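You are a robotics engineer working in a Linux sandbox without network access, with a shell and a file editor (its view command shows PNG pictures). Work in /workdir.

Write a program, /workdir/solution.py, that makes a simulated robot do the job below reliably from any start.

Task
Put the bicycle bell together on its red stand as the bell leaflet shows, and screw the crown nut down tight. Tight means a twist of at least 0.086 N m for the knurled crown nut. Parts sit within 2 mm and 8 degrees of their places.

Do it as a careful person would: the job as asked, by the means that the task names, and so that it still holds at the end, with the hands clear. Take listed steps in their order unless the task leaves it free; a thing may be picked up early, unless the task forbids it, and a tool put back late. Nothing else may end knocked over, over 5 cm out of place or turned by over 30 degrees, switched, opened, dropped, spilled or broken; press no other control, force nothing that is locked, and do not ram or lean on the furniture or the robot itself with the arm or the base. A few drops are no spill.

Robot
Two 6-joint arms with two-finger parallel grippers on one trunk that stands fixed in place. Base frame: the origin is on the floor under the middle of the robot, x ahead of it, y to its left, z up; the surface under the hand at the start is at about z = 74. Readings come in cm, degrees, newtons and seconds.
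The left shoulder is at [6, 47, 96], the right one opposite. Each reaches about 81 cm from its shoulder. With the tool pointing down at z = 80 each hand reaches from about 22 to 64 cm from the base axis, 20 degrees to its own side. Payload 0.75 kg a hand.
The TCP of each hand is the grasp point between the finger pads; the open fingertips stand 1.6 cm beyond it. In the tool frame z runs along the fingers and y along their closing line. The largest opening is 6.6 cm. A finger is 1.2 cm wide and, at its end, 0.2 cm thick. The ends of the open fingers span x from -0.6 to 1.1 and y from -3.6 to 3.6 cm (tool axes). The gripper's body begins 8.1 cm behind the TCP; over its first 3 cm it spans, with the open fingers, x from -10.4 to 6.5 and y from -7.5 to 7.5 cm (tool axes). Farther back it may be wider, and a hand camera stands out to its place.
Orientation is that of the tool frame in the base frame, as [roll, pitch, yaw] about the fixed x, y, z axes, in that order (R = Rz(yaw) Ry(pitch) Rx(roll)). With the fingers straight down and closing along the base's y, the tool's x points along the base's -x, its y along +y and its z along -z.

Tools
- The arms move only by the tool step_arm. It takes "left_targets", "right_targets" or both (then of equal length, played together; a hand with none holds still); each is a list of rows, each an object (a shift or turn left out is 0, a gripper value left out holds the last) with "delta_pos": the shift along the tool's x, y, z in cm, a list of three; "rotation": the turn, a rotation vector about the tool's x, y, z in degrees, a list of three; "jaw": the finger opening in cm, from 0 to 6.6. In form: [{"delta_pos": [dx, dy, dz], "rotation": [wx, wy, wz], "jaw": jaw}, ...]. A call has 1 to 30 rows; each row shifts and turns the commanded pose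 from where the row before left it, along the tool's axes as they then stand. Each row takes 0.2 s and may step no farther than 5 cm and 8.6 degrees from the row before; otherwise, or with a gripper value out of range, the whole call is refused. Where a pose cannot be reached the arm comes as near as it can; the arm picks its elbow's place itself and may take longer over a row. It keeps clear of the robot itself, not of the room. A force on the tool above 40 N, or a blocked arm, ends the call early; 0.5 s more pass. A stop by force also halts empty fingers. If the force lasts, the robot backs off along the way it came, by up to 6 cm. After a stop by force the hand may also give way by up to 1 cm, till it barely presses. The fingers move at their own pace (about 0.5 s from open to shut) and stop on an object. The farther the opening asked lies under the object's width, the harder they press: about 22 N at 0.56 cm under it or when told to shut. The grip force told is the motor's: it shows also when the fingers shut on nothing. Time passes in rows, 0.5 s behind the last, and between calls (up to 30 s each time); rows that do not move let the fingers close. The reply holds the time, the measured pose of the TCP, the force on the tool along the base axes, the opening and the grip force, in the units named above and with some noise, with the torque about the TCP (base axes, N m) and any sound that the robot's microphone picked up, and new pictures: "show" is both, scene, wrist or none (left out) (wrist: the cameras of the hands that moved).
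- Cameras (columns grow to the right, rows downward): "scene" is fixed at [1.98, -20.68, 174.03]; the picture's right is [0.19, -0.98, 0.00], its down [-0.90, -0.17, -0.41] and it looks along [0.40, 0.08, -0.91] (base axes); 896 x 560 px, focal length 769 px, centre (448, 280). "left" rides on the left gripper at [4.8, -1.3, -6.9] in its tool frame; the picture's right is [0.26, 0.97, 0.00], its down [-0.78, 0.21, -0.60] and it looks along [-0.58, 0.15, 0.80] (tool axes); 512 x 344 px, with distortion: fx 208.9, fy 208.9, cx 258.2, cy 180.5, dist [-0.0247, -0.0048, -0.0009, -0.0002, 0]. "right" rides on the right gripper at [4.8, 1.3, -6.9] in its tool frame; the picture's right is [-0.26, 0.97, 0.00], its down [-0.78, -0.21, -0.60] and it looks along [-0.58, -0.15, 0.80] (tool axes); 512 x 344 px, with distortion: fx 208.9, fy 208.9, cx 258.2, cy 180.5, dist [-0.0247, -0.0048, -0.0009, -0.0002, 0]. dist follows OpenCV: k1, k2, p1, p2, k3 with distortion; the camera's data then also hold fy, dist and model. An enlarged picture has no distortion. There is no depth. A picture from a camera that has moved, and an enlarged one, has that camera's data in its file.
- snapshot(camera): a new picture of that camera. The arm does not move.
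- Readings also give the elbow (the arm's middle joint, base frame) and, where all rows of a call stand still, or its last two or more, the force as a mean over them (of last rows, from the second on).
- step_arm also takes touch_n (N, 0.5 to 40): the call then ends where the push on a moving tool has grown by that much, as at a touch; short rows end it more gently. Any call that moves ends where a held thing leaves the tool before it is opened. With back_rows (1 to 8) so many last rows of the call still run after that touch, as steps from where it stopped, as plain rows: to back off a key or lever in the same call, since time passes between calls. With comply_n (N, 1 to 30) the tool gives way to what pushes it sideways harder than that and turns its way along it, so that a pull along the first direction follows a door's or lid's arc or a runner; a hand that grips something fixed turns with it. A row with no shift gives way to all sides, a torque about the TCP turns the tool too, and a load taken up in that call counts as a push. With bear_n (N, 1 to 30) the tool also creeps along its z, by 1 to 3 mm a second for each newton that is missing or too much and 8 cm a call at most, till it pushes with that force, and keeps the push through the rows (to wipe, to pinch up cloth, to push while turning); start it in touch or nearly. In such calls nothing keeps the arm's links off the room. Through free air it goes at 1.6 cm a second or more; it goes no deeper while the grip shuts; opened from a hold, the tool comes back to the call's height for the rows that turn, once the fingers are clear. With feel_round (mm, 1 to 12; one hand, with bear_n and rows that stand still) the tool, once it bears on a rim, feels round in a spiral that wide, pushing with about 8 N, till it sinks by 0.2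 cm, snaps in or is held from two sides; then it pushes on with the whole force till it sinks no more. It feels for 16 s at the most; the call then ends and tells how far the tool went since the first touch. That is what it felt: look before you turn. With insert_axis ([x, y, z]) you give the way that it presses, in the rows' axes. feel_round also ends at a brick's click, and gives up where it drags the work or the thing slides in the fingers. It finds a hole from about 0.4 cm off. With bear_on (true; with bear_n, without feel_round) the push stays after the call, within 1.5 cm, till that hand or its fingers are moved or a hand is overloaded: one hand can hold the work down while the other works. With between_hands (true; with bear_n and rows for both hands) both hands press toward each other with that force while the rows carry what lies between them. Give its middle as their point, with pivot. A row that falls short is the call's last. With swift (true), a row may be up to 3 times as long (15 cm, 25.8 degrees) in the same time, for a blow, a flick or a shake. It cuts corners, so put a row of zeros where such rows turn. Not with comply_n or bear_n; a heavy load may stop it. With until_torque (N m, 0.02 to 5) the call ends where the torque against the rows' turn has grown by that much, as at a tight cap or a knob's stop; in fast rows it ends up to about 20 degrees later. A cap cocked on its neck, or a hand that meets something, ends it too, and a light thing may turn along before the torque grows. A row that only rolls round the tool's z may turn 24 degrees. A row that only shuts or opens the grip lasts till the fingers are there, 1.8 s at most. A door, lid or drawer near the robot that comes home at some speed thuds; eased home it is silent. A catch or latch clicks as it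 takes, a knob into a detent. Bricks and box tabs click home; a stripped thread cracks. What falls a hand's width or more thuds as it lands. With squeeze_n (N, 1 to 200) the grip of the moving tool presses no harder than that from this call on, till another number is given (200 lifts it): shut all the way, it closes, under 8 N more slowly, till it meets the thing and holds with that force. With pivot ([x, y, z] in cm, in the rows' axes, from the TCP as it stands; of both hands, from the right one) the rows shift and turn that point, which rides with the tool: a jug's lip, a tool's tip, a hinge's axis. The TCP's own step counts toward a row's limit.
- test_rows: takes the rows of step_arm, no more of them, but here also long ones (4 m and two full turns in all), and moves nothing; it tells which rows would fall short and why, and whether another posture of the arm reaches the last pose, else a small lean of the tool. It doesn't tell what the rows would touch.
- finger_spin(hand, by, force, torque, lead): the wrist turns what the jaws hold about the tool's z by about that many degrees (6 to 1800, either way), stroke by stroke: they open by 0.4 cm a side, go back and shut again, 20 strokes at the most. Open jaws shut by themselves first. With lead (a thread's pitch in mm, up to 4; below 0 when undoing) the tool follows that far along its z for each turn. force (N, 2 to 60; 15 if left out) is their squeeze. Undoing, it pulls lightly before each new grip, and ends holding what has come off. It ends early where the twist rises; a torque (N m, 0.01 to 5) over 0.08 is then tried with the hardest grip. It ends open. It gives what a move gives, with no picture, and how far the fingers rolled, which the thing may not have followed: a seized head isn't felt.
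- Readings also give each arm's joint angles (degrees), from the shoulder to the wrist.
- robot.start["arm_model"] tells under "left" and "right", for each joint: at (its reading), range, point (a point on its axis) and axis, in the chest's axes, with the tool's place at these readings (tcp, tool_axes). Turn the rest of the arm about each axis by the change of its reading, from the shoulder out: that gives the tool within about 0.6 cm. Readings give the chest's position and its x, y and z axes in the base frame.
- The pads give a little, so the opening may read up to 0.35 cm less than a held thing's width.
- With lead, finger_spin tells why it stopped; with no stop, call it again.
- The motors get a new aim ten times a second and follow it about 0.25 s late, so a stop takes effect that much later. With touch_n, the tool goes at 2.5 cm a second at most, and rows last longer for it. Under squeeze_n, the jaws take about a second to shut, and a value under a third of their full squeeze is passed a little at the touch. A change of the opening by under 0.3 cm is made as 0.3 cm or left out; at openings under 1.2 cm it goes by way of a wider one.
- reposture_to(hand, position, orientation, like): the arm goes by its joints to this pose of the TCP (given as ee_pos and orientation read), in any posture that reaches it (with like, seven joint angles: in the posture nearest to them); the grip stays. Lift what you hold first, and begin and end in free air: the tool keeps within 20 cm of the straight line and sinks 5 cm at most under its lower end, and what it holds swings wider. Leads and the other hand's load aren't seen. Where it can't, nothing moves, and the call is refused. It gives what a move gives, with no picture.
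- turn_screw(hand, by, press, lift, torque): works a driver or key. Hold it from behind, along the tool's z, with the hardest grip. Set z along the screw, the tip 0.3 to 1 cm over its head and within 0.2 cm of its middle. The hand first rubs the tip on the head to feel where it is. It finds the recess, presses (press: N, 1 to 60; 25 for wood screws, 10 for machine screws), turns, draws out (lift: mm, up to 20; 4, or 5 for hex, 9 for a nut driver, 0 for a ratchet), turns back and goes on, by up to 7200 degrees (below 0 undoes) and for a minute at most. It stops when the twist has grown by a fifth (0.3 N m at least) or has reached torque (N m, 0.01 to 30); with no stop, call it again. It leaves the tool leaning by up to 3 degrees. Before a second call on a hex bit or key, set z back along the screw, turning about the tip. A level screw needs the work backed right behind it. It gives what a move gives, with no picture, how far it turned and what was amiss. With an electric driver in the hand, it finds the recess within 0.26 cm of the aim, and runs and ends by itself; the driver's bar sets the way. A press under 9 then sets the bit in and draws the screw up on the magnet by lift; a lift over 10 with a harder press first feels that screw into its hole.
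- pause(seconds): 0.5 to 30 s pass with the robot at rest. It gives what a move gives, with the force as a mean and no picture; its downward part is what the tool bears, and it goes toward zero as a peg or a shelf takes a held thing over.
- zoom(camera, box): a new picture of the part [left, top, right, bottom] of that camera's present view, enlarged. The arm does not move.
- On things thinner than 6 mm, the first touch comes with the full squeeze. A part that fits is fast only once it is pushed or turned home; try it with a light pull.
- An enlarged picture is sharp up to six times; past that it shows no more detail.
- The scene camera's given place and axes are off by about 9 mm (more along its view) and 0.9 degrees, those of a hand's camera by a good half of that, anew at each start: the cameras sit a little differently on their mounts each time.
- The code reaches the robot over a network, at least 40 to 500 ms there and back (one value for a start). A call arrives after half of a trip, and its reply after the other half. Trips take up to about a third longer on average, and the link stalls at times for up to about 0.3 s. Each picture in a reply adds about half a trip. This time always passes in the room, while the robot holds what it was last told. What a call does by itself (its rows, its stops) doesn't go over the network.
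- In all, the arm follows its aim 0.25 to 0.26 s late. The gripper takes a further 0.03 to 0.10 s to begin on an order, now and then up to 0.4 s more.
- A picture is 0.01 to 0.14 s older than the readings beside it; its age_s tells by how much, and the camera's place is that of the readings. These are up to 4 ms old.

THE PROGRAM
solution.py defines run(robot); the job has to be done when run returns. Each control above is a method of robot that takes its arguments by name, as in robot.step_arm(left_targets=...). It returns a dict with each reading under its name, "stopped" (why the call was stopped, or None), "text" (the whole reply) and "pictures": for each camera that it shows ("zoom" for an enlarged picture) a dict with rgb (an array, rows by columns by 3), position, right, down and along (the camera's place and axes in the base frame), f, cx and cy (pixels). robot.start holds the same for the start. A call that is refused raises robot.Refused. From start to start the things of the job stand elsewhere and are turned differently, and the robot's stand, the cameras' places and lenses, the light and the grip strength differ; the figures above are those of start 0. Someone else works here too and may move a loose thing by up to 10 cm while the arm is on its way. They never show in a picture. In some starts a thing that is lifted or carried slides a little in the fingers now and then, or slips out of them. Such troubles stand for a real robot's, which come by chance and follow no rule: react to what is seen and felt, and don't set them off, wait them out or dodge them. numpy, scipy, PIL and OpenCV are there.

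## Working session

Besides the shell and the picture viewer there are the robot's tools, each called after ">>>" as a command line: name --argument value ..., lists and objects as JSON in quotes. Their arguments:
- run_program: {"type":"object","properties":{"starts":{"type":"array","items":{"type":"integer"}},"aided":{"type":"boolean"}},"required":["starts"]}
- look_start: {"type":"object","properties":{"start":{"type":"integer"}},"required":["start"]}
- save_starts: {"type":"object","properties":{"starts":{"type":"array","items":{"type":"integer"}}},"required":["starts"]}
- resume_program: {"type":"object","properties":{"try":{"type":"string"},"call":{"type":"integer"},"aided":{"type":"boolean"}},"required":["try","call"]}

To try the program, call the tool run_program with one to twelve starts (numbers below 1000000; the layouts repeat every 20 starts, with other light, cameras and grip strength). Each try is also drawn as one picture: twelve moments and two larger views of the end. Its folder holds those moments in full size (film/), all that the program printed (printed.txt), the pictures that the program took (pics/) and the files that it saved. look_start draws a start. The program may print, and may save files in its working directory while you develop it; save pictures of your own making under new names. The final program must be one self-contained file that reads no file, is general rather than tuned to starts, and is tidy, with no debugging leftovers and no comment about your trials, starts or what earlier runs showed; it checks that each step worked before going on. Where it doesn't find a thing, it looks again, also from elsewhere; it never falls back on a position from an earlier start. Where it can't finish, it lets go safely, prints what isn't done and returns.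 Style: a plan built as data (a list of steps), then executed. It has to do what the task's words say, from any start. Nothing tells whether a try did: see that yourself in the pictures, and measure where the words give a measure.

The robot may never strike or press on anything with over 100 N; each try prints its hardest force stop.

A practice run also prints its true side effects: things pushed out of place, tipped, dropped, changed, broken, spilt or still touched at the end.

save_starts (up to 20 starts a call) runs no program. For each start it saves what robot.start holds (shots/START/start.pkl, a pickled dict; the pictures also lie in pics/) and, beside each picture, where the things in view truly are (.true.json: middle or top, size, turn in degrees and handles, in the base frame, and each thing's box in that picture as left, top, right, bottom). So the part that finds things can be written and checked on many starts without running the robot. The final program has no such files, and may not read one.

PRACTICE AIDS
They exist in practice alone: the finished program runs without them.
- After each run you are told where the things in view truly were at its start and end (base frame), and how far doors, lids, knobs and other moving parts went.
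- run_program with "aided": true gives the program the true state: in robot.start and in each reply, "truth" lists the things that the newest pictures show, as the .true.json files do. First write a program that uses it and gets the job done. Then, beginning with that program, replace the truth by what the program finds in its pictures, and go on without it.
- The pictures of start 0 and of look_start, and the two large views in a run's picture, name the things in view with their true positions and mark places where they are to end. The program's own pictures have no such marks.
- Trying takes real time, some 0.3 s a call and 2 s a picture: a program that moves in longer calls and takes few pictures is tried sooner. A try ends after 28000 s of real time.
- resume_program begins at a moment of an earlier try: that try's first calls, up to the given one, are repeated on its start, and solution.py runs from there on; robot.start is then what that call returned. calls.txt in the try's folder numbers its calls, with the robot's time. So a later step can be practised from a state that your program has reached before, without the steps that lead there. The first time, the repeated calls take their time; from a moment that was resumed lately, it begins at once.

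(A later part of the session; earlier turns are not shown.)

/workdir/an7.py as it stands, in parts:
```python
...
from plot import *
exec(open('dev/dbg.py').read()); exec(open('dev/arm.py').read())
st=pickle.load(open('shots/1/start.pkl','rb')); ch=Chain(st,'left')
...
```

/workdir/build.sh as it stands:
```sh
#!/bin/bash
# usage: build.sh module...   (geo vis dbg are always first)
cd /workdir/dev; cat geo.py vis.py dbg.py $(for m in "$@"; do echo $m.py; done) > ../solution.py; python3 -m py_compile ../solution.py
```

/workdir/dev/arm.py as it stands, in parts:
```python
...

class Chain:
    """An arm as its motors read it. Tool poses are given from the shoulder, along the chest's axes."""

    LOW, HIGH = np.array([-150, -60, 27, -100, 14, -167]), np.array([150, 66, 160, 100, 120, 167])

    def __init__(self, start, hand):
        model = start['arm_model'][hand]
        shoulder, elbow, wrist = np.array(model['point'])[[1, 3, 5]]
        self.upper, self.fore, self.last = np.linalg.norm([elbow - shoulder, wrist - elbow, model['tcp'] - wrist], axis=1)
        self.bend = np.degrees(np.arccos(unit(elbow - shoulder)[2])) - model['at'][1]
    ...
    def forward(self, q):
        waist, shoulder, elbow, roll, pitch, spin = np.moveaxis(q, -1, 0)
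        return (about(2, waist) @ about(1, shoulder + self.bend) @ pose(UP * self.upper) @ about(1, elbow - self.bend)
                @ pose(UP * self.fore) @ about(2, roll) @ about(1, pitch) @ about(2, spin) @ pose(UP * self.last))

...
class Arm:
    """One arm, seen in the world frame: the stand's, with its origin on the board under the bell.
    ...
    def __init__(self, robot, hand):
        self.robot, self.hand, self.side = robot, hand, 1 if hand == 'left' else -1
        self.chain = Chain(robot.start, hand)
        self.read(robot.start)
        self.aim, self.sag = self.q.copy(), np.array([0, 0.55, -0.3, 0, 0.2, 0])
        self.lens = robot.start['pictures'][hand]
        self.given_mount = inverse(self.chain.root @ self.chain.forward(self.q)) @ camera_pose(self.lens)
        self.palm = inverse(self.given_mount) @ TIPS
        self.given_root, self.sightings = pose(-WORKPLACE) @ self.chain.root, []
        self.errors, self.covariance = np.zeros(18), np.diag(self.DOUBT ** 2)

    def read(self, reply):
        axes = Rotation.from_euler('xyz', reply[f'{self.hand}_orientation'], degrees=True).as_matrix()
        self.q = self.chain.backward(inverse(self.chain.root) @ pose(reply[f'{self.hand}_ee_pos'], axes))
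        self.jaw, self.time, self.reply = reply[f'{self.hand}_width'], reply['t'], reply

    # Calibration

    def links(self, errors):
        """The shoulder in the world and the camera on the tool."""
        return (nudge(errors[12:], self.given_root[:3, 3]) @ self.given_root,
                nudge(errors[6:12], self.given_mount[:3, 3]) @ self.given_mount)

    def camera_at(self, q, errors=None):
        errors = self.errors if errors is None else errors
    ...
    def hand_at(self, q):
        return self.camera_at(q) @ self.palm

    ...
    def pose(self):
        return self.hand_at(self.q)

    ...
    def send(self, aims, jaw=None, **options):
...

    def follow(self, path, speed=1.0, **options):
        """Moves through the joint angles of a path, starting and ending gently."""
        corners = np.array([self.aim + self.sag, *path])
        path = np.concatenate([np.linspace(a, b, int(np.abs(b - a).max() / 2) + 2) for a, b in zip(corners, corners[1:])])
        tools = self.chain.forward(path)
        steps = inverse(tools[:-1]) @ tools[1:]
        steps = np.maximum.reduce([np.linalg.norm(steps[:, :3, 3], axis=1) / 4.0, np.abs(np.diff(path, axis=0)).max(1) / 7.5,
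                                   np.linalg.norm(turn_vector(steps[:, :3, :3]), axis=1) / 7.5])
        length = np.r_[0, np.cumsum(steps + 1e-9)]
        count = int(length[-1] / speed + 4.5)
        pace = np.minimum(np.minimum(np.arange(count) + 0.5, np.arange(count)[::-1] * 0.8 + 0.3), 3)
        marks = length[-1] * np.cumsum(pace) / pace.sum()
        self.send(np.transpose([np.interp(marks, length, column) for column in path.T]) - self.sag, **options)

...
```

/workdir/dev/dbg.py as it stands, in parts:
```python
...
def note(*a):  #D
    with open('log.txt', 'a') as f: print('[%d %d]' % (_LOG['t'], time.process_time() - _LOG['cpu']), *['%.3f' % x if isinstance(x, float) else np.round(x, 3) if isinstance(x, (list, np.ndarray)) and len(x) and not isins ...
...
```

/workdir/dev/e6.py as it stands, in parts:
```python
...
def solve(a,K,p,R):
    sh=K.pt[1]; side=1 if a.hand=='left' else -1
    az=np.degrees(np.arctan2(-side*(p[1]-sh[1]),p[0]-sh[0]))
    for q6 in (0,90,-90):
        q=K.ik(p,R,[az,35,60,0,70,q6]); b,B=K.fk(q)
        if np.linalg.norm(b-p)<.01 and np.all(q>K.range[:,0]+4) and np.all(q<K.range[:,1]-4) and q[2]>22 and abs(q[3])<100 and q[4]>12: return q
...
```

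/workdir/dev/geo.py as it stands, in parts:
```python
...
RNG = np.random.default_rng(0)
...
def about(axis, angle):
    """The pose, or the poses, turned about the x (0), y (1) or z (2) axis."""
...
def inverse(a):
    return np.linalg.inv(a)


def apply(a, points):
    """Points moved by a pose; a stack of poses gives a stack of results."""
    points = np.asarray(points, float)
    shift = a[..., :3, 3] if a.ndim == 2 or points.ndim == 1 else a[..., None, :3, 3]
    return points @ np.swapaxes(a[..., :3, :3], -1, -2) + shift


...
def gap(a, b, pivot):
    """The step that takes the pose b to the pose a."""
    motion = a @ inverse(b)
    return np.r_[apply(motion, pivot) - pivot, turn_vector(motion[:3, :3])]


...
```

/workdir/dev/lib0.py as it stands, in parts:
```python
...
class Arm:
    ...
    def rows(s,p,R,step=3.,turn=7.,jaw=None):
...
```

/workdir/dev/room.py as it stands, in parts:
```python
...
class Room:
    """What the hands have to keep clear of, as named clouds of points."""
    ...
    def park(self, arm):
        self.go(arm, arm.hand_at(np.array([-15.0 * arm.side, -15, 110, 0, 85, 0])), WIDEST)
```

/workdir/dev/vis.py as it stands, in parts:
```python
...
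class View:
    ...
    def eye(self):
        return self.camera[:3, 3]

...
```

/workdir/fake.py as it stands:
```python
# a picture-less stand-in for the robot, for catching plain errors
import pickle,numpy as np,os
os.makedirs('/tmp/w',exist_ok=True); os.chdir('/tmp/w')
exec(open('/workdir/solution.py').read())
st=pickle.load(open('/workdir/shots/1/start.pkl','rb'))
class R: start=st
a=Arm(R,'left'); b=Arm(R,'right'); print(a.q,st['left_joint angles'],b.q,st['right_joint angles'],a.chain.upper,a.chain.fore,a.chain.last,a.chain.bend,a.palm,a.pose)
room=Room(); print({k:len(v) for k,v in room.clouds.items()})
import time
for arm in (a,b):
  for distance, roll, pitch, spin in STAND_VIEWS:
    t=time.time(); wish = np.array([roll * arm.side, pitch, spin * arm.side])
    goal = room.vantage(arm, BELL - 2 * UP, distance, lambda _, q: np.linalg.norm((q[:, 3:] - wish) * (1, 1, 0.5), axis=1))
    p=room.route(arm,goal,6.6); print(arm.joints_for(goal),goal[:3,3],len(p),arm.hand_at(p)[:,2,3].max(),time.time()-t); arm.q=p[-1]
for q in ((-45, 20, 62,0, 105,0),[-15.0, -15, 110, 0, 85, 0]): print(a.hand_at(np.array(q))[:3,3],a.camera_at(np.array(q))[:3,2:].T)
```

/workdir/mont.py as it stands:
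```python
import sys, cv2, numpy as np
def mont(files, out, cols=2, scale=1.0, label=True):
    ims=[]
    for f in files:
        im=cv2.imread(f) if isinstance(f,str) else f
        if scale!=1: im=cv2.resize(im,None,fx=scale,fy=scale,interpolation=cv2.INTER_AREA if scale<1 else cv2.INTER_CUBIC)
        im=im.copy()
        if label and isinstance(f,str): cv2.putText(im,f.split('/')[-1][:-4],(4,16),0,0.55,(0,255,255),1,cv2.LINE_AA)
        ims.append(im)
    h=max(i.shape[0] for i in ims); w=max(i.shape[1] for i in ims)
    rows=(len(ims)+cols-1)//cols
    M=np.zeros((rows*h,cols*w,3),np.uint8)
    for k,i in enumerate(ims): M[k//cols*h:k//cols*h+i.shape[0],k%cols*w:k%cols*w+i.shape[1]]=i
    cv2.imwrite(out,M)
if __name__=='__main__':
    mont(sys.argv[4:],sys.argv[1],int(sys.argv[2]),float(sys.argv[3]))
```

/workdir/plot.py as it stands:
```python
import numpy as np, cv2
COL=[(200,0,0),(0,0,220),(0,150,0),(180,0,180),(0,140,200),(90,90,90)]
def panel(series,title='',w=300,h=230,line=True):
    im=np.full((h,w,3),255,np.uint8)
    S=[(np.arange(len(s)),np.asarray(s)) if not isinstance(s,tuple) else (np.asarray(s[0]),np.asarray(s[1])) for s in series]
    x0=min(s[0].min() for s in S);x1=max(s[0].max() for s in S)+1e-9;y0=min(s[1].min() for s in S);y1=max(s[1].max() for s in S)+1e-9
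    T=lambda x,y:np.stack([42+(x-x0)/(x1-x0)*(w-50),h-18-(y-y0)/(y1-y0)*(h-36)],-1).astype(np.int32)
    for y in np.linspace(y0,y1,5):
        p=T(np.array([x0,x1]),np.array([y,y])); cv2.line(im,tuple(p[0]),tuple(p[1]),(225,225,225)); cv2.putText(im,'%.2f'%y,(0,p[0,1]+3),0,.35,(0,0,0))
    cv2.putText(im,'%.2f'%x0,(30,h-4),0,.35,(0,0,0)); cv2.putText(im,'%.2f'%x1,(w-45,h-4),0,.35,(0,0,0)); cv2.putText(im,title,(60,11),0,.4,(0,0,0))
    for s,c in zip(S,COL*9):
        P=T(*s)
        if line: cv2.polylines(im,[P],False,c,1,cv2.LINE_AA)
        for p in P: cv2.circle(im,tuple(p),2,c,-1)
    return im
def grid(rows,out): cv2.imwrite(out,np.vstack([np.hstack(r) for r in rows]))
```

View /workdir/pics/a.png

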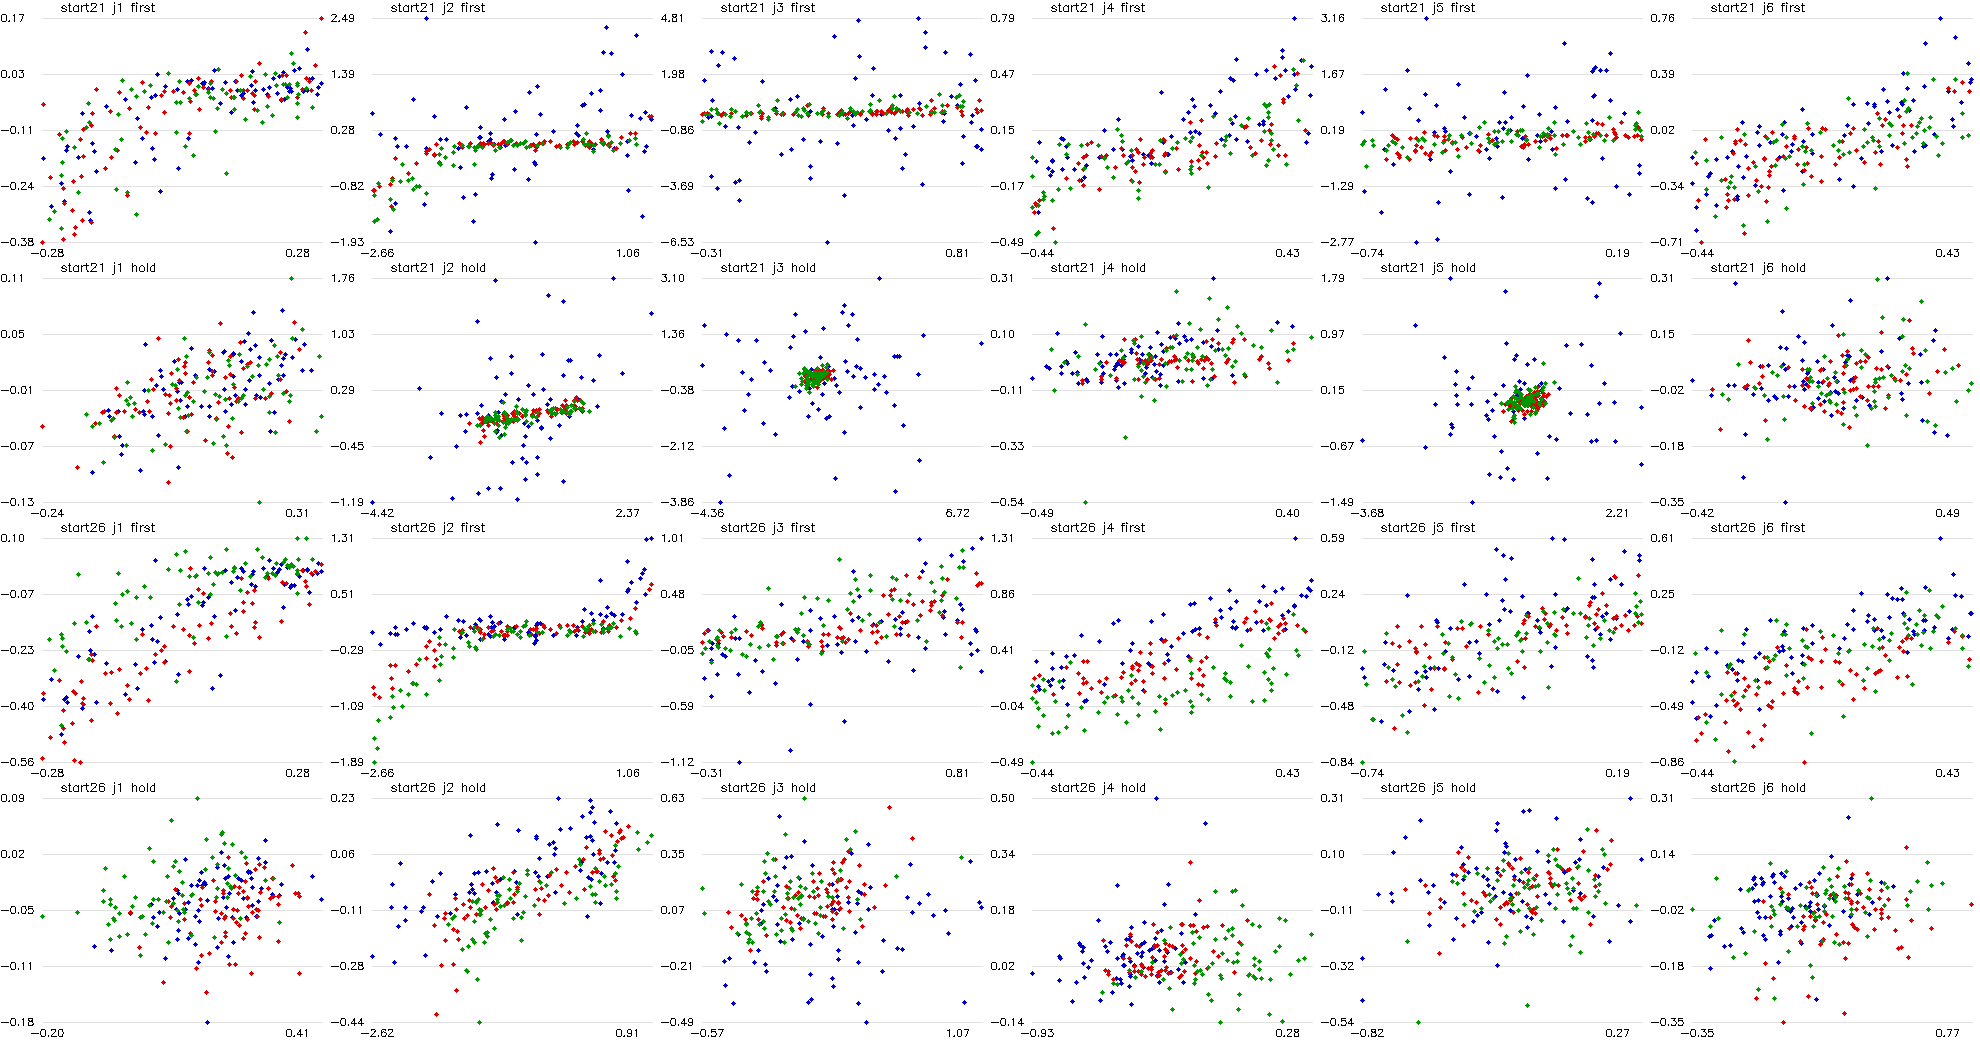

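```bash
cd /workdir; python3 - <<'E'
s=open('dev/arm.py').read()
old=s[s.index('    def read(self, reply):'):s.index('    # Calibration')]
new='''    def read(self, reply):
        """Merges the readings of the joints and of the tool's pose, both of which are rounded."""
        axes = Rotation.from_euler('xyz', reply[f'{self.hand}_orientation'], degrees=True).as_matrix()
        tool = inverse(self.chain.root) @ pose(reply[f'{self.hand}_ee_pos'], axes)
        q = np.delete(reply[f'{self.hand}_joint angles'], 2) * self.signs
        weight = np.array([4, 4, 4, 0.8, 0.8, 0.8])
        rates = joint_rates(self.chain.forward, q, tool[:3, 3]) * weight[:, None]
        misfit = gap(tool, self.chain.forward(q), tool[:3, 3]) * weight
        self.q = q + np.linalg.solve(rates.T @ rates + np.eye(6), rates.T @ misfit)
        self.jaw, self.time, self.reply = reply[f'{self.hand}_width'], reply['t'], reply

'''
s=s.replace(old,new)
s=s.replace('''        self.chain = Chain(robot.start, hand)
''','''        self.chain, self.signs = Chain(robot.start, hand), np.array([-self.side, 1, 1, -self.side, 1, -self.side])
''')
s=s.replace('''class Chain:
''','''def joint_rates(forward, q, pivot):
    """The step about the pivot that one degree of each joint makes."""
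    here = forward(q)
    return np.transpose([gap(moved, here, pivot) / 0.01 for moved in forward(q + 0.01 * np.eye(6))])


class Chain:
''')
s=s.replace('''    def follow(''','''    def take_aim(self):
        """Sets the commanded pose outright, since rows only move it on from wherever it is."""
        self.aim = self.q - self.sag
        tool = self.chain.root @ self.chain.forward(self.aim)
        angles = Rotation.from_matrix(tool[:3, :3]).as_euler('xyz', degrees=True)
        self.read(self.robot.reposture_to(hand=self.hand, position=tool[:3, 3].tolist(), orientation=angles.tolist(),
                                          like=self.reply[f'{self.hand}_joint angles']))

    def follow(''')
open('dev/arm.py','w').write(s)
E
cat > dev/e13.py <<'E'
def run(robot):
    room=Room(); arms=[Arm(robot,h) for h in ('left','right')]
    for a in arms: a.take_aim(); print(a.reply['text'][:150], a.time)
    for a in arms: room.park(a)
    L=[]
    amp=np.array([.6,2.3,1.,.9,.9,.9]); band=np.array([.2,1.2,.4,.3,.33,.3]); mid=np.array([0,-.8,.25,0,-.27,0])
    for a in arms:
        for k in range(12):
            while True:
                q=RNG.uniform([-60,0,32,-50,30,-160],[-30,60,110,50,115,160])*(a.side,1,1,a.side,1,a.side); h=a.hand_at(q)
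                if 17<h[2,3]<24 and h[2,2]<-.75 and h[0,3]<6: break
            a.follow([q])
            if k==6: a.take_aim()
            R=[]
            def rec(kind): R.append((kind,a.time,np.array(a.aim),a.q.copy(),a.reply[a.hand+'_contact_force']))
            for s in (1,-1,1,-1):
                sg=s*np.array([1,1,1,1,1,1]) if k%2 else s*np.array([1,1,-1,-1,1,1])
                a.send(np.linspace(a.aim,q+mid+sg*amp,9)[1:]); rec('edge')
            for s in (1,-1):
                a.send([a.q+mid+s*sg*band*.6]); rec('start'); a.read(robot.pause(seconds=8)); rec('end')
            L.append((a.hand,k,R))
        room.park(a)
    pickle.dump(L,open('id.pkl','wb'))
E
./build.sh arm kit room cal e13; python3 fake.py | head -3
```

```text
[-40.545   7.723  88.282   0.003  84.661 -40.517] [40.6, 7.7, 0.0, 88.3, 0.0, 84.7, 40.5] [54.011 26.991 63.098  0.061 90.794 53.904] [54.0, 27.0, 0.0, 63.1, 0.1, 90.8, 53.9] 30.588870525078235 30.00034333136873 19.971364500203784 11.225910850753962 [[ 0.256  0.967 -0.     0.141]
 [-0.775  0.205 -0.597 -1.487]
 [-0.578  0.153  0.802  9.549]
```

>>> run_program --starts '[21,26,33]'

```text
start 21: the program ran to its end; ended at 781 s after 232 calls; force stops 0; side effects: none; picture: runs/015_start21/film.png
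truly, at the start (base frame, cm): thumb lever middle [33.0, -8.2, 75.6], turned 31.0 degrees; return spring middle [33.9, 8.1, 75.2], turned -58.0 degrees; white gear middle [35.5, 12.5, 75.9], turned -90.0 degrees; brass pinion middle [35.5, 20.0, 76.0], turned -90.0 degrees; green rotor middle [43.5, 13.5, 76.2], turned -90.0 degrees; striker ring middle [43.8, 21.0, 75.9], turned -90.0 degrees; striker ring middle [50.6, 21.0, 75.9], turned -90.0 degrees; chrome dome middle [44.9, -13.0, 76.0], turned 166.0 degrees; knurled crown nut middle [34.7, -16.4, 75.5], turned -27.0 degrees; bell stand middle [44.0, 1.0, 79.7], turned -90.0 degrees; bell board middle [43.0, 1.0, 75.1], turned -90.0 degrees; bell leaflet middle [70.0, -26.5, 87.3], turned -90.0 degrees
truly, at the end (base frame, cm): thumb lever middle [33.0, -8.2, 75.6], turned 31.0 degrees; return spring middle [33.9, 8.1, 75.2], turned -58.0 degrees; white gear middle [35.5, 12.5, 75.9], turned -90.0 degrees; brass pinion middle [35.5, 20.0, 76.0], turned -90.0 degrees; green rotor middle [43.5, 13.5, 76.2], turned -90.0 degrees; striker ring middle [43.8, 21.0, 75.9], turned -90.0 degrees; striker ring middle [50.6, 21.0, 75.9], turned -90.0 degrees; chrome dome middle [44.9, -13.0, 76.0], turned 166.0 degrees; knurled crown nut middle [34.7, -16.4, 75.5], turned -27.0 degrees; cage nut middle [54.0, -51.5, 76.1], turned -90.0 degrees; cage nut middle [54.0, -58.0, 76.1], turned -90.0 degrees; dust shield middle [60.5, -51.5, 75.9], turned -90.0 degrees; bell leaflet middle [70.0, -26.5, 87.3], turned -90.0 degrees
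t: 0.8
left_ee_pos: [36.12, 21.15, 104.67]
left_orientation: [179.6, -0.7, -180.0]
left_contact_force: [3.1, -3.1, 5.6]
left_moment: [0.24, 0.18, 0.03 0.8
t: 1.6
left_ee_pos: [36.11, 21.15, 104.62]
left_orientation: [179.6, -0.7, -180.0]
left_contact_force: [-1.1, 0.6, 0.3]
left_moment: [-0.01, -0.09, 0. 1.6

start 26: the program ran to its end; ended at 860 s after 232 calls; force stops 0; side effects: none; picture: runs/015_start26/film.png
truly, at the start (base frame, cm): thumb lever middle [36.1, -10.0, 75.6], turned 171.0 degrees; return spring middle [36.6, 14.6, 75.2], turned -149.0 degrees; white gear middle [40.5, 17.5, 75.9], turned -90.0 degrees; brass pinion middle [40.5, 25.0, 76.0], turned -90.0 degrees; green rotor middle [48.5, 18.5, 76.2], turned -90.0 degrees; striker ring middle [48.8, 26.0, 75.9], turned -90.0 degrees; striker ring middle [55.6, 26.0, 75.9], turned -90.0 degrees; chrome dome middle [55.3, -26.7, 75.1], turned 36.0 degrees; knurled crown nut middle [49.2, -12.9, 75.5], turned 58.0 degrees; bell stand middle [49.0, 6.0, 79.7], turned -90.0 degrees; bell board middle [48.0, 6.0, 75.1], turned -90.0 degrees; folded orange t-shirt middle [77.5, 34.2, 77.1], turned -89.0 degrees; folded orange t-shirt middle [78.0, 34.8, 75.0], turned -91.0 degrees
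truly, at the end (base frame, cm): thumb lever middle [36.1, -10.0, 75.6], turned 171.0 degrees; return spring middle [36.6, 14.6, 75.2], turned -149.0 degrees; white gear middle [40.5, 17.5, 75.9], turned -90.0 degrees; brass pinion middle [40.5, 25.0, 76.0], turned -90.0 degrees; green rotor middle [48.5, 18.5, 76.2], turned -90.0 degrees; striker ring middle [48.8, 26.0, 75.9], turned -90.0 degrees; striker ring middle [55.6, 26.0, 75.9], turned -90.0 degrees; chrome dome middle [55.3, -26.7, 75.1], turned 36.0 degrees; knurled crown nut middle [49.2, -12.9, 75.5], turned 58.0 degrees; cage nut middle [59.0, -46.5, 76.1], turned -90.0 degrees; cage nut middle [59.0, -53.0, 76.1], turned -90.0 degrees; dust shield middle [65.5, -46.5, 75.9], turned -90.0 degrees; worn pulley middle [60.0, -60.5, 76.1], turned -90.0 degrees; dust shield middle [65.5, -53.0, 75.9], turned -90.0 degrees
t: 1.0
left_ee_pos: [46.87, 36.89, 100.45]
left_orientation: [179.8, -0.8, 180.0]
left_contact_force: [5.3, -0.5, 4.2]
left_moment: [-0.04, 0.25, 0.01 1.0
t: 2.1
left_ee_pos: [46.85, 36.89, 100.41]
left_orientation: [179.7, -0.9, 180.0]
left_contact_force: [3.8, 0.2, 3.9]
left_moment: [-0.01, 0.16, -0.02 2.1

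start 33: the program ran to its end; ended at 801 s after 232 calls; force stops 0; side effects: none; picture: runs/015_start33/film.png
truly, at the start (base frame, cm): thumb lever middle [33.0, -22.5, 75.6], turned -177.0 degrees; return spring middle [28.9, -0.2, 75.2], turned -128.0 degrees; white gear middle [30.5, 12.5, 75.9], turned -90.0 degrees; brass pinion middle [30.5, 20.0, 76.0], turned -90.0 degrees; green rotor middle [38.5, 13.5, 76.2], turned -90.0 degrees; striker ring middle [38.8, 21.0, 75.9], turned -90.0 degrees; striker ring middle [45.6, 21.0, 75.9], turned -90.0 degrees; chrome dome middle [45.6, -19.0, 76.0], turned -109.0 degrees; knurled crown nut middle [48.8, -5.0, 75.5], turned 161.0 degrees; bell stand middle [39.0, 1.0, 79.7], turned -90.0 degrees; bell board middle [38.0, 1.0, 75.1], turned -90.0 degrees; bell leaflet middle [65.0, -26.5, 87.3], turned -90.0 degrees
truly, at the end (base frame, cm): thumb lever middle [33.0, -22.5, 75.6], turned -177.0 degrees; return spring middle [28.9, -0.2, 75.2], turned -128.0 degrees; white gear middle [30.5, 12.5, 75.9], turned -90.0 degrees; brass pinion middle [30.5, 20.0, 76.0], turned -90.0 degrees; green rotor middle [38.5, 13.5, 76.2], turned -90.0 degrees; striker ring middle [38.8, 21.0, 75.9], turned -90.0 degrees; striker ring middle [45.6, 21.0, 75.9], turned -90.0 degrees; chrome dome middle [45.6, -19.0, 76.0], turned -109.0 degrees; knurled crown nut middle [48.8, -5.0, 75.5], turned 161.0 degrees; cage nut middle [49.0, -51.5, 76.1], turned -90.0 degrees; cage nut middle [49.0, -58.0, 76.1], turned -90.0 degrees; dust shield middle [55.5, -51.5, 75.9], turned -90.0 degrees; bell leaflet middle [65.0, -26.5, 87.3], turned -90.0 degrees; worn pulley middle [50.0, -65.5, 76.1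], turned -90.0 degrees; dust shield middle [62.0, -51.5, 75.9], turned -90.0 degrees; folded orange t-shirt middle [67.5, 29.2, 77.1], turned -89.0 degrees
t: 1.3
left_ee_pos: [26.42, 11.98, 108.59]
left_orientation: [179.3, -0.4, 180.0]
left_contact_force: [1.8, -4.0, 5.0]
left_moment: [0.24, 0.07, 0.0]
 1.3
t: 2.2
left_ee_pos: [26.42, 11.98, 108.57]
left_orientation: [179.3, -0.5, 180.0]
left_contact_force: [1.5, -3.6, 4.4]
left_moment: [0.19, 0.1, -0.01] 2.2
```

```bash
cd /workdir; export OMP_NUM_THREADS=1; cat > an9.py <<'E'
from tools import *
from plot import *
exec(open('dev/dbg.py').read()); exec(open('dev/arm.py').read())
st=pickle.load(open('shots/1/start.pkl','rb')); ch=Chain(st,'left')
def grav(q):
    # torque shapes: unit masses at elbow, wrist, tool, camera
    def pts(q):
        T=ch.forward(q); w=T[:3,3]-ch.last*T[:3,2]
        return np.array([np.cos(np.radians(q[1]+ch.bend))*ch.upper, w[2], T[2,3], apply(T,(10,0,-20))[2]-w[2]])
    return np.array([(pts(q+.01*e)-pts(q))/np.radians(.01) for e in np.eye(6)])/30
D=[]
for run in sys.argv[1:]:
    for hand,k,R in pickle.load(open(run+'/id.pkl','rb')):
        e=np.array([r[2]-r[3] for r in R[1:4]]); d=np.sign(e[1]-e[0])
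        hi=np.where(d>0,e[1],(e[0]+e[2])/2); lo=np.where(d>0,(e[0]+e[2])/2,e[1])
        cr=[((R[i][2]-(R[i][3]+R[i+1][3])/2),(R[i+1][3]-R[i][3])/(R[i+1][1]-R[i][1])) for i in (4,6)]
        D.append(dict(g=run[-2:]+hand[0],k=k,q=R[0][3],hi=hi,lo=lo,rep=e[2]-e[0],G=grav(R[0][3]),cr=cr))
gs=sorted({d['g'] for d in D}); rows=[[],[],[]]
print('repeat sd',np.std([d['rep'] for d in D],0)/2**.5)
for j in range(6):
    X=np.array([d['G'][j] for d in D]); c=np.array([(d['hi']+d['lo'])[j]/2 for d in D]); b=np.array([(d['hi']-d['lo'])[j]/2 for d in D])
    w=np.linalg.solve(X.T@X+1e-3*np.eye(4),X.T@c); p=X@w; print(j,'w',w,'res',np.std(c-p),'mean',np.mean(c-p),'band',b.mean(),b.std(),[round(np.mean([x for x,d in zip(b,D) if d['g']==g]),2) for g in gs],[round(np.mean([x for x,d in zip(c-p,D) if d['g']==g]),2) for g in gs])
    sel=[np.array([d['g']==g for d in D]) for g in gs]; kk=np.array([d['k'] for d in D])
    xx=p if j not in(0,) else kk
    rows[0].append(panel([(xx[s],c[s]) for s in sel],'centre j%d'%(j+1),w=330,h=300,line=False))
    rows[1].append(panel([(xx[s],b[s]) for s in sel],'band',w=330,h=300,line=False))
    u=np.array([[x[0][j]-(d['hi']+d['lo'])[j]/2 for x in d['cr']] for d in D]); v=np.array([[x[1][j] for x in d['cr']] for d in D])
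    print('   tau',(u*u).sum()/(u*v).sum(),[round((u[s]**2).sum()/(u[s]*v[s]).sum()) for s in sel])
    rows[2].append(panel([(u[s].ravel(),10*v[s].ravel()) for s in sel],'creep/10s',w=330,h=300,line=False))
grid(rows,'pics/a.png')
E
python3 an9.py runs/015_start21 runs/015_start26 runs/015_start33
```

```text
repeat sd [0.085 0.132 0.193 0.135 0.148 0.157]
0 w [0. 0. 0. 0.] res 0.06291791186474273 mean 0.010550165633886555 band 0.16960035052440098 0.0613849236401991 [np.float64(0.2), np.float64(0.16), np.float64(0.21), np.float64(0.17), np.float64(0.14), np.float64(0.14)] [np.float64(-0.0), np.float64(-0.01), np.float64(-0.01), np.float64(0.04), np.float64(0.01), np.float64(0.04)]
   tau 61.23107766248489 [44, 66, 197, 33, 104, 68]
1 w [ 0.489  0.381  0.323 -0.12 ] res 0.15677685438347186 mean 0.0010558409454253515 band 1.118311499201071 0.1487089421256981 [np.float64(1.2), np.float64(1.02), np.float64(1.17), np.float64(1.11), np.float64(1.06), np.float64(1.15)] [np.float64(-0.14), np.float64(0.05), np.float64(-0.07), np.float64(0.08), np.float64(-0.0), np.float64(0.1)]
   tau 52.80590044774123 [50, 53, 53, 50, 59, 54]
2 w [0.    0.254 0.009 0.136] res 0.2531225159167288 mean -0.003410199576288933 band 0.4523185676416761 0.15752631974918452 [np.float64(0.43), np.float64(0.46), np.float64(0.41), np.float64(0.51), np.float64(0.47), np.float64(0.44)] [np.float64(0.18), np.float64(-0.06), np.float64(0.07), np.float64(-0.12), np.float64(0.04), np.float64(-0.13)]
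   tau 18.900495164952833 [23, 16, 20, 13, 28, 17]
3 w [ 0.     0.     0.701 -0.207] res 0.08841593298829868 mean -0.0009456002726873111 band 0.18079783564497964 0.08587232945315859 [np.float64(0.19), np.float64(0.14), np.float64(0.19), np.float64(0.18), np.float64(0.19), np.float64(0.2)] [np.float64(0.02), np.float64(0.01), np.float64(-0.01), np.float64(0.0), np.float64(-0.03), np.float64(0.0)]
   tau 79.2226151093035 [108, 50, 111, 133, 48, 84]
4 w [ 0.     0.     0.224 -0.091] res 0.17928713261277396 mean -0.059527443140778374 band 0.2783321658877791 0.10681018223704276 [np.float64(0.3), np.float64(0.29), np.float64(0.23), np.float64(0.32), np.float64(0.25), np.float64(0.27)] [np.float64(-0.09), np.float64(-0.03), np.float64(-0.09), np.float64(-0.03), np.float64(-0.07), np.float64(-0.06)]
   tau 114.96945308862637 [1175, 39, -142, 42, 229, 186]
5 w [ 0.     0.     0.    -0.319] res 0.1567928317334077 mean 0.025639423424760596 band 0.16700378526231402 0.10812058771656291 [np.float64(0.17), np.float64(0.17), np.float64(0.15), np.float64(0.21), np.float64(0.18), np.float64(0.13)] [np.float64(-0.05), np.float64(0.09), np.float64(-0.1), np.float64(0.11), np.float64(0.03), np.float64(0.07)]
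   tau 314.26597190207264 [245, 101, 1046, 370, -152, 112]
```

View /workdir/pics/a.png

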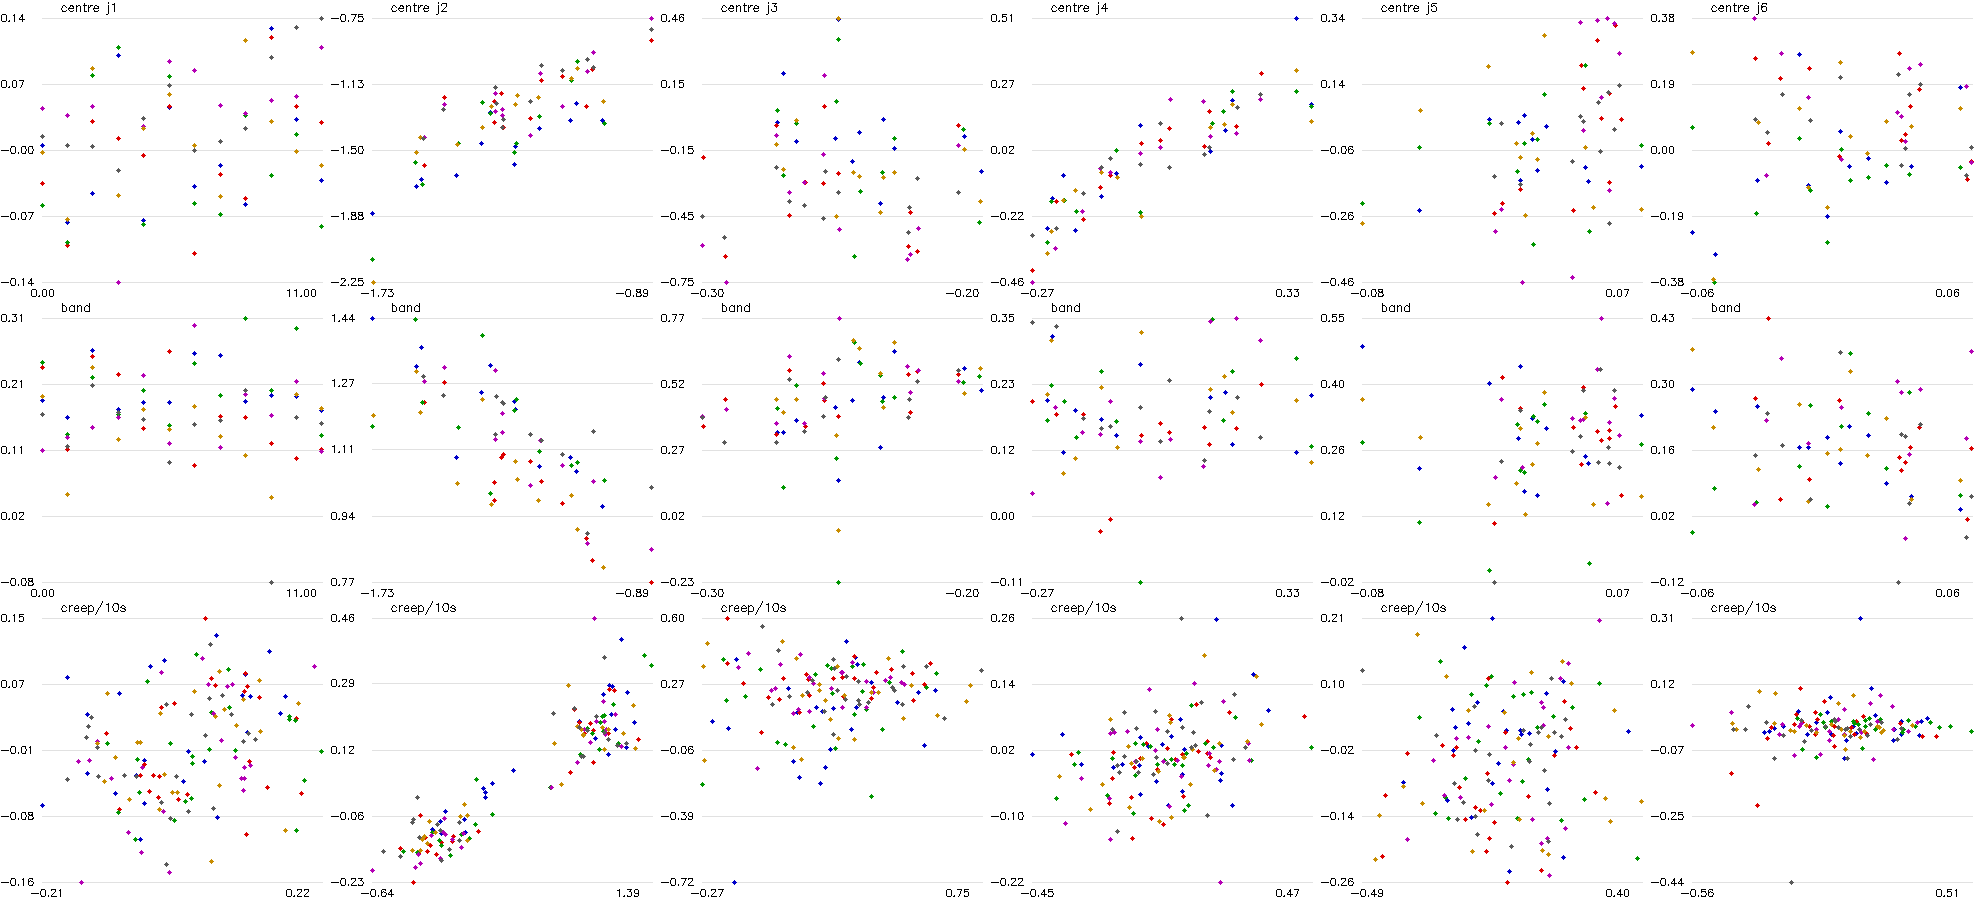

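```bash
cd /workdir; export OMP_NUM_THREADS=1; cat > an10.py <<'E'
from tools import *
exec(open('dev/dbg.py').read()); exec(open('dev/arm.py').read())
st=pickle.load(open('shots/1/start.pkl','rb')); ch=Chain(st,'left')
E=[];J=[]
for run in sys.argv[1:]:
    for hand,k,R in pickle.load(open(run+'/id.pkl','rb')):
        a,b=ch.forward(R[1][3]),ch.forward(R[3][3]); g=gap(a,b,a[:3,3]); W=about(2,R[1][3][0])[:3,:3]
        E.append(np.r_[g[:3]@W,g[3:]@W]/2**.5); J.append((R[1][3]-R[3][3])/2**.5)
E=np.array(E); print(E.std(0),E.mean(0)); print(np.corrcoef(E.T)); print(np.std(J,0)); print(np.corrcoef(np.transpose(J)))
E
python3 an10.py runs/015_start21 runs/015_start26 runs/015_start33; cat dev/e9.py dev/e10.py | head -60
```

```text
[0.053 0.048 0.044 0.113 0.127 0.1  ] [-0.004  0.005  0.003  0.008 -0.011  0.011]
[[ 1.    -0.016  0.056 -0.051 -0.274 -0.005]
 [-0.016  1.    -0.052 -0.206  0.087 -0.073]
 [ 0.056 -0.052  1.     0.027 -0.4   -0.237]
 [-0.051 -0.206  0.027  1.    -0.111 -0.155]
 [-0.274  0.087 -0.4   -0.111  1.     0.141]
 [-0.005 -0.073 -0.237 -0.155  0.141  1.   ]]
[0.085 0.132 0.193 0.135 0.148 0.157]
[[ 1.     0.073 -0.044 -0.617  0.05   0.607]
 [ 0.073  1.    -0.873 -0.114  0.651  0.075]
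 [-0.044 -0.873  1.     0.099 -0.71  -0.147]
 [-0.617 -0.114  0.099  1.    -0.034 -0.579]
 [ 0.05   0.651 -0.71  -0.034  1.     0.023]
 [ 0.607  0.075 -0.147 -0.579  0.023  1.   ]]
def run(robot):
    A,Ks=setup(robot)
    for h,s in (('left',1),('right',-1)):
        a,K=A[h],Ks[h]
        path(a,K,solve(a,K,np.array([40,s*16,90.]),down(-s*40)))
        for jaw in (6.6,4.,2.,1.,0.):
            a.send([{'jaw':jaw}]+[{}]*6); print(h,jaw,a.r[h+'_width'],a.r[h+'_grip_force'])
            zoom(a,'own%s%g_1'%(h[0],jaw),(256,172),1); zoom(a,'own%s%g_2'%(h[0],jaw),(258,180),2.2)
            if jaw<3: zoom(a,'own%s%g_5'%(h[0],jaw),(258,160),5)
        path(a,K,a.park,jaw=6.6)
    a,K=A['left'],Ks['left']; b,L=A['right'],Ks['right']
    P=np.array([38,2,92.]); C=P+[0,0,1.5]
    for i,(roll,jaw) in enumerate(((0,2.),(45,2.),(90,2.),(135,2.),(-45,2.),(-90,2.),(-135,2.),(0,6.6),(-90,6.6),(-135,0))):
        q=solve(a,K,P,down(-55+roll)); path(a,K,q,jaw)
        if i==0:
            Rb=down(57,-42); c=CAM['right'][0]; ray=np.array([0,0,2.5])-c; ray/=np.linalg.norm(ray)
            p=C-Rb@(c+ray*21); qb=L.ik(p,Rb,[57,0,110,0,10,0]); print(qb); path(b,L,qb)
        b.r=a.robot.pause(seconds=.5); print(i,b.r['left_width'],b.r['left_ee_pos'])
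        zoom(b,'side%d_2'%i,pix(b,C+[0,0,2]),1.8); zoom(b,'side%d_4'%i,pix(b,P),4.5)
def run(robot):
    A,Ks=setup(robot); T=truth(robot); S=T['bell stand'][0]+[0,0,2]
    a,K=A['right'],Ks['right']
    view(a,K,'n',S,50,-15,0,14,[]); c=pix(a,S)
    a.r=robot.pause(seconds=30); a.r=robot.pause(seconds=30); i=0
    def shot(tag):
        nonlocal i
        zoom(a,'%02d%s'%(i,tag),c,2.5); i+=1
    for k in range(6): a.r=robot.pause(seconds=1.5); shot('pause')
    for k in range(6): a.send([{}]); shot('zero')
    for k in range(10): a.go(a.cp+[0,0,.001*(-1)**k]); shot('tiny')
    for k in range(6): a.r=robot.pause(seconds=1.5); shot('pause')
    for k in range(10): a.go(a.cp+[0,0,-.1]); shot('down')
    for k in range(8): a.r=robot.pause(seconds=1.5); shot('pause')
    for k in range(10): a.go(a.cp+[0.08,-.06,0]); shot('side')
    for k in range(8): a.r=robot.pause(seconds=1.5); shot('pause')
```

```bash
cd /workdir; python3 - <<'E'
s=open('dev/arm.py').read()
old=s[s.index('    def take_aim(self):'):s.index('    def follow(')]
new='''    def take_aim(self, aim):
        """Sets the commanded pose outright, whereas rows only move it on from wherever it is."""
        self.aim = aim
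        tool = self.chain.root @ self.chain.forward(aim)
        angles = Rotation.from_matrix(tool[:3, :3]).as_euler('xyz', degrees=True)
        self.read(self.robot.reposture_to(hand=self.hand, position=tool[:3, 3].tolist(), orientation=angles.tolist(),
                                          like=self.reply[f'{self.hand}_joint angles']))

'''
s=s.replace(old,new)
open('dev/arm.py','w').write(s)
E
cat > dev/e13.py <<'E'
def run(robot):
    room=Room(); arms=[Arm(robot,h) for h in ('left','right')]
    for a in arms: a.take_aim(a.q-a.sag)
    for a in arms: room.park(a)
    L=[]
    amp=np.array([.5,1.7,.8,.6,.7,.6]); band=np.array([.2,1.2,.4,.3,.33,.3]); mid=np.array([0,-1.3,-.2,0,0,0])
    for a in arms:
        for k in range(10):
            while True:
                q=RNG.uniform([-60,0,32,-50,30,-160],[-30,60,110,50,115,160])*(a.side,1,1,a.side,1,a.side); h=a.hand_at(q)
                if 17<h[2,3]<24 and h[2,2]<-.75 and h[0,3]<6: break
            a.follow([q])
            R=[]
            def rec(kind): R.append((kind,a.time,np.array(a.aim),a.q.copy(),a.reply[a.hand+'_contact_force']))
            t=time.time()
            for s in (1,-1,1,-1):
                sg=s*np.array([1,1,1,1,1,1]) if k%2 else s*np.array([1,1,-1,-1,1,1])
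                a.take_aim(q+mid+sg*amp); rec('edge')
            note(time.time()-t,[r[1] for r in R])
            c=(R[2][2]-R[2][3]+R[3][2]-R[3][3])/2; b=(R[2][2]-R[2][3]-R[3][2]+R[3][3])/2
            for s in (1,-1):
                a.take_aim(a.q+c+s*b*.7); rec('start'); a.read(robot.pause(seconds=8)); rec('end')
            L.append((a.hand,k,R))
        room.park(a)
    print(a.reply['text'][-300:])
    pickle.dump(L,open('id.pkl','wb'))
E
./build.sh arm kit room cal e13
```

```text
(no output)
```

>>> run_program --starts '[21,33]'

```text
start 21: the program ran to its end; ended at 545 s after 194 calls; force stops 0; side effects: none; picture: runs/016_start21/film.png
truly, at the start (base frame, cm): thumb lever middle [33.0, -8.2, 75.6], turned 31.0 degrees; return spring middle [33.9, 8.1, 75.2], turned -58.0 degrees; white gear middle [35.5, 12.5, 75.9], turned -90.0 degrees; brass pinion middle [35.5, 20.0, 76.0], turned -90.0 degrees; green rotor middle [43.5, 13.5, 76.2], turned -90.0 degrees; striker ring middle [43.8, 21.0, 75.9], turned -90.0 degrees; striker ring middle [50.6, 21.0, 75.9], turned -90.0 degrees; chrome dome middle [44.9, -13.0, 76.0], turned 166.0 degrees; knurled crown nut middle [34.7, -16.4, 75.5], turned -27.0 degrees; bell stand middle [44.0, 1.0, 79.7], turned -90.0 degrees; bell board middle [43.0, 1.0, 75.1], turned -90.0 degrees; bell leaflet middle [70.0, -26.5, 87.3], turned -90.0 degrees
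truly, at the end (base frame, cm): thumb lever middle [33.0, -8.2, 75.6], turned 31.0 degrees; return spring middle [33.9, 8.1, 75.2], turned -58.0 degrees; white gear middle [35.5, 12.5, 75.9], turned -90.0 degrees; brass pinion middle [35.5, 20.0, 76.0], turned -90.0 degrees; green rotor middle [43.5, 13.5, 76.2], turned -90.0 degrees; striker ring middle [43.8, 21.0, 75.9], turned -90.0 degrees; striker ring middle [50.6, 21.0, 75.9], turned -90.0 degrees; chrome dome middle [44.9, -13.0, 76.0], turned 166.0 degrees; knurled crown nut middle [34.7, -16.4, 75.5], turned -27.0 degrees; cage nut middle [54.0, -51.5, 76.1], turned -90.0 degrees; cage nut middle [54.0, -58.0, 76.1], turned -90.0 degrees; dust shield middle [60.5, -51.5, 75.9], turned -90.0 degrees; dust shield middle [60.5, -58.0, 75.9], turned -90.0 degrees; bell leaflet middle [70.0, -26.5, 87.3], turned -90.0 degrees
right_width: 6.6
right_grip_force: 0.2
right_joint angles: [15.0, -14.2, 0.0, 110.7, 0.0, 84.6, 0.1]
right_elbow: [4.51, -47.38, 126.49]
right joints allow a turn about the tool's z of: [170.0, -170.0]
chest position: [0.02, 0.0, 95.99]
chest axes: [[1.0, 0.0, 0.0], [0.0, 1.0, 0.0], [0.0, 0.0, 1.0]]

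start 33: the program ran to its end; ended at 562 s after 194 calls; force stops 0; side effects: none; picture: runs/016_start33/film.png
truly, at the start (base frame, cm): thumb lever middle [33.0, -22.5, 75.6], turned -177.0 degrees; return spring middle [28.9, -0.2, 75.2], turned -128.0 degrees; white gear middle [30.5, 12.5, 75.9], turned -90.0 degrees; brass pinion middle [30.5, 20.0, 76.0], turned -90.0 degrees; green rotor middle [38.5, 13.5, 76.2], turned -90.0 degrees; striker ring middle [38.8, 21.0, 75.9], turned -90.0 degrees; striker ring middle [45.6, 21.0, 75.9], turned -90.0 degrees; chrome dome middle [45.6, -19.0, 76.0], turned -109.0 degrees; knurled crown nut middle [48.8, -5.0, 75.5], turned 161.0 degrees; bell stand middle [39.0, 1.0, 79.7], turned -90.0 degrees; bell board middle [38.0, 1.0, 75.1], turned -90.0 degrees; bell leaflet middle [65.0, -26.5, 87.3], turned -90.0 degrees
truly, at the end (base frame, cm): thumb lever middle [33.0, -22.5, 75.6], turned -177.0 degrees; return spring middle [28.9, -0.2, 75.2], turned -128.0 degrees; white gear middle [30.5, 12.5, 75.9], turned -90.0 degrees; brass pinion middle [30.5, 20.0, 76.0], turned -90.0 degrees; green rotor middle [38.5, 13.5, 76.2], turned -90.0 degrees; striker ring middle [38.8, 21.0, 75.9], turned -90.0 degrees; striker ring middle [45.6, 21.0, 75.9], turned -90.0 degrees; chrome dome middle [45.6, -19.0, 76.0], turned -109.0 degrees; knurled crown nut middle [48.8, -5.0, 75.5], turned 161.0 degrees; cage nut middle [49.0, -51.5, 76.1], turned -90.0 degrees; cage nut middle [49.0, -58.0, 76.1], turned -90.0 degrees; dust shield middle [55.5, -51.5, 75.9], turned -90.0 degrees; bell leaflet middle [65.0, -26.5, 87.3], turned -90.0 degrees; worn pulley middle [50.0, -65.5, 76.1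], turned -90.0 degrees; dust shield middle [62.0, -51.5, 75.9], turned -90.0 degrees; folded orange t-shirt middle [67.5, 29.2, 77.1], turned -89.0 degrees
t_width: 6.59
right_grip_force: 0.1
right_joint angles: [15.0, -13.9, 0.0, 110.2, 0.0, 85.0, -0.1]
right_elbow: [4.59, -47.39, 126.59]
right joints allow a turn about the tool's z of: [170.0, -170.0]
chest position: [-0.01, 0.02, 96.01]
chest axes: [[1.0, 0.0, 0.0], [0.0, 1.0, 0.0], [0.0, 0.0, 1.0]]
```

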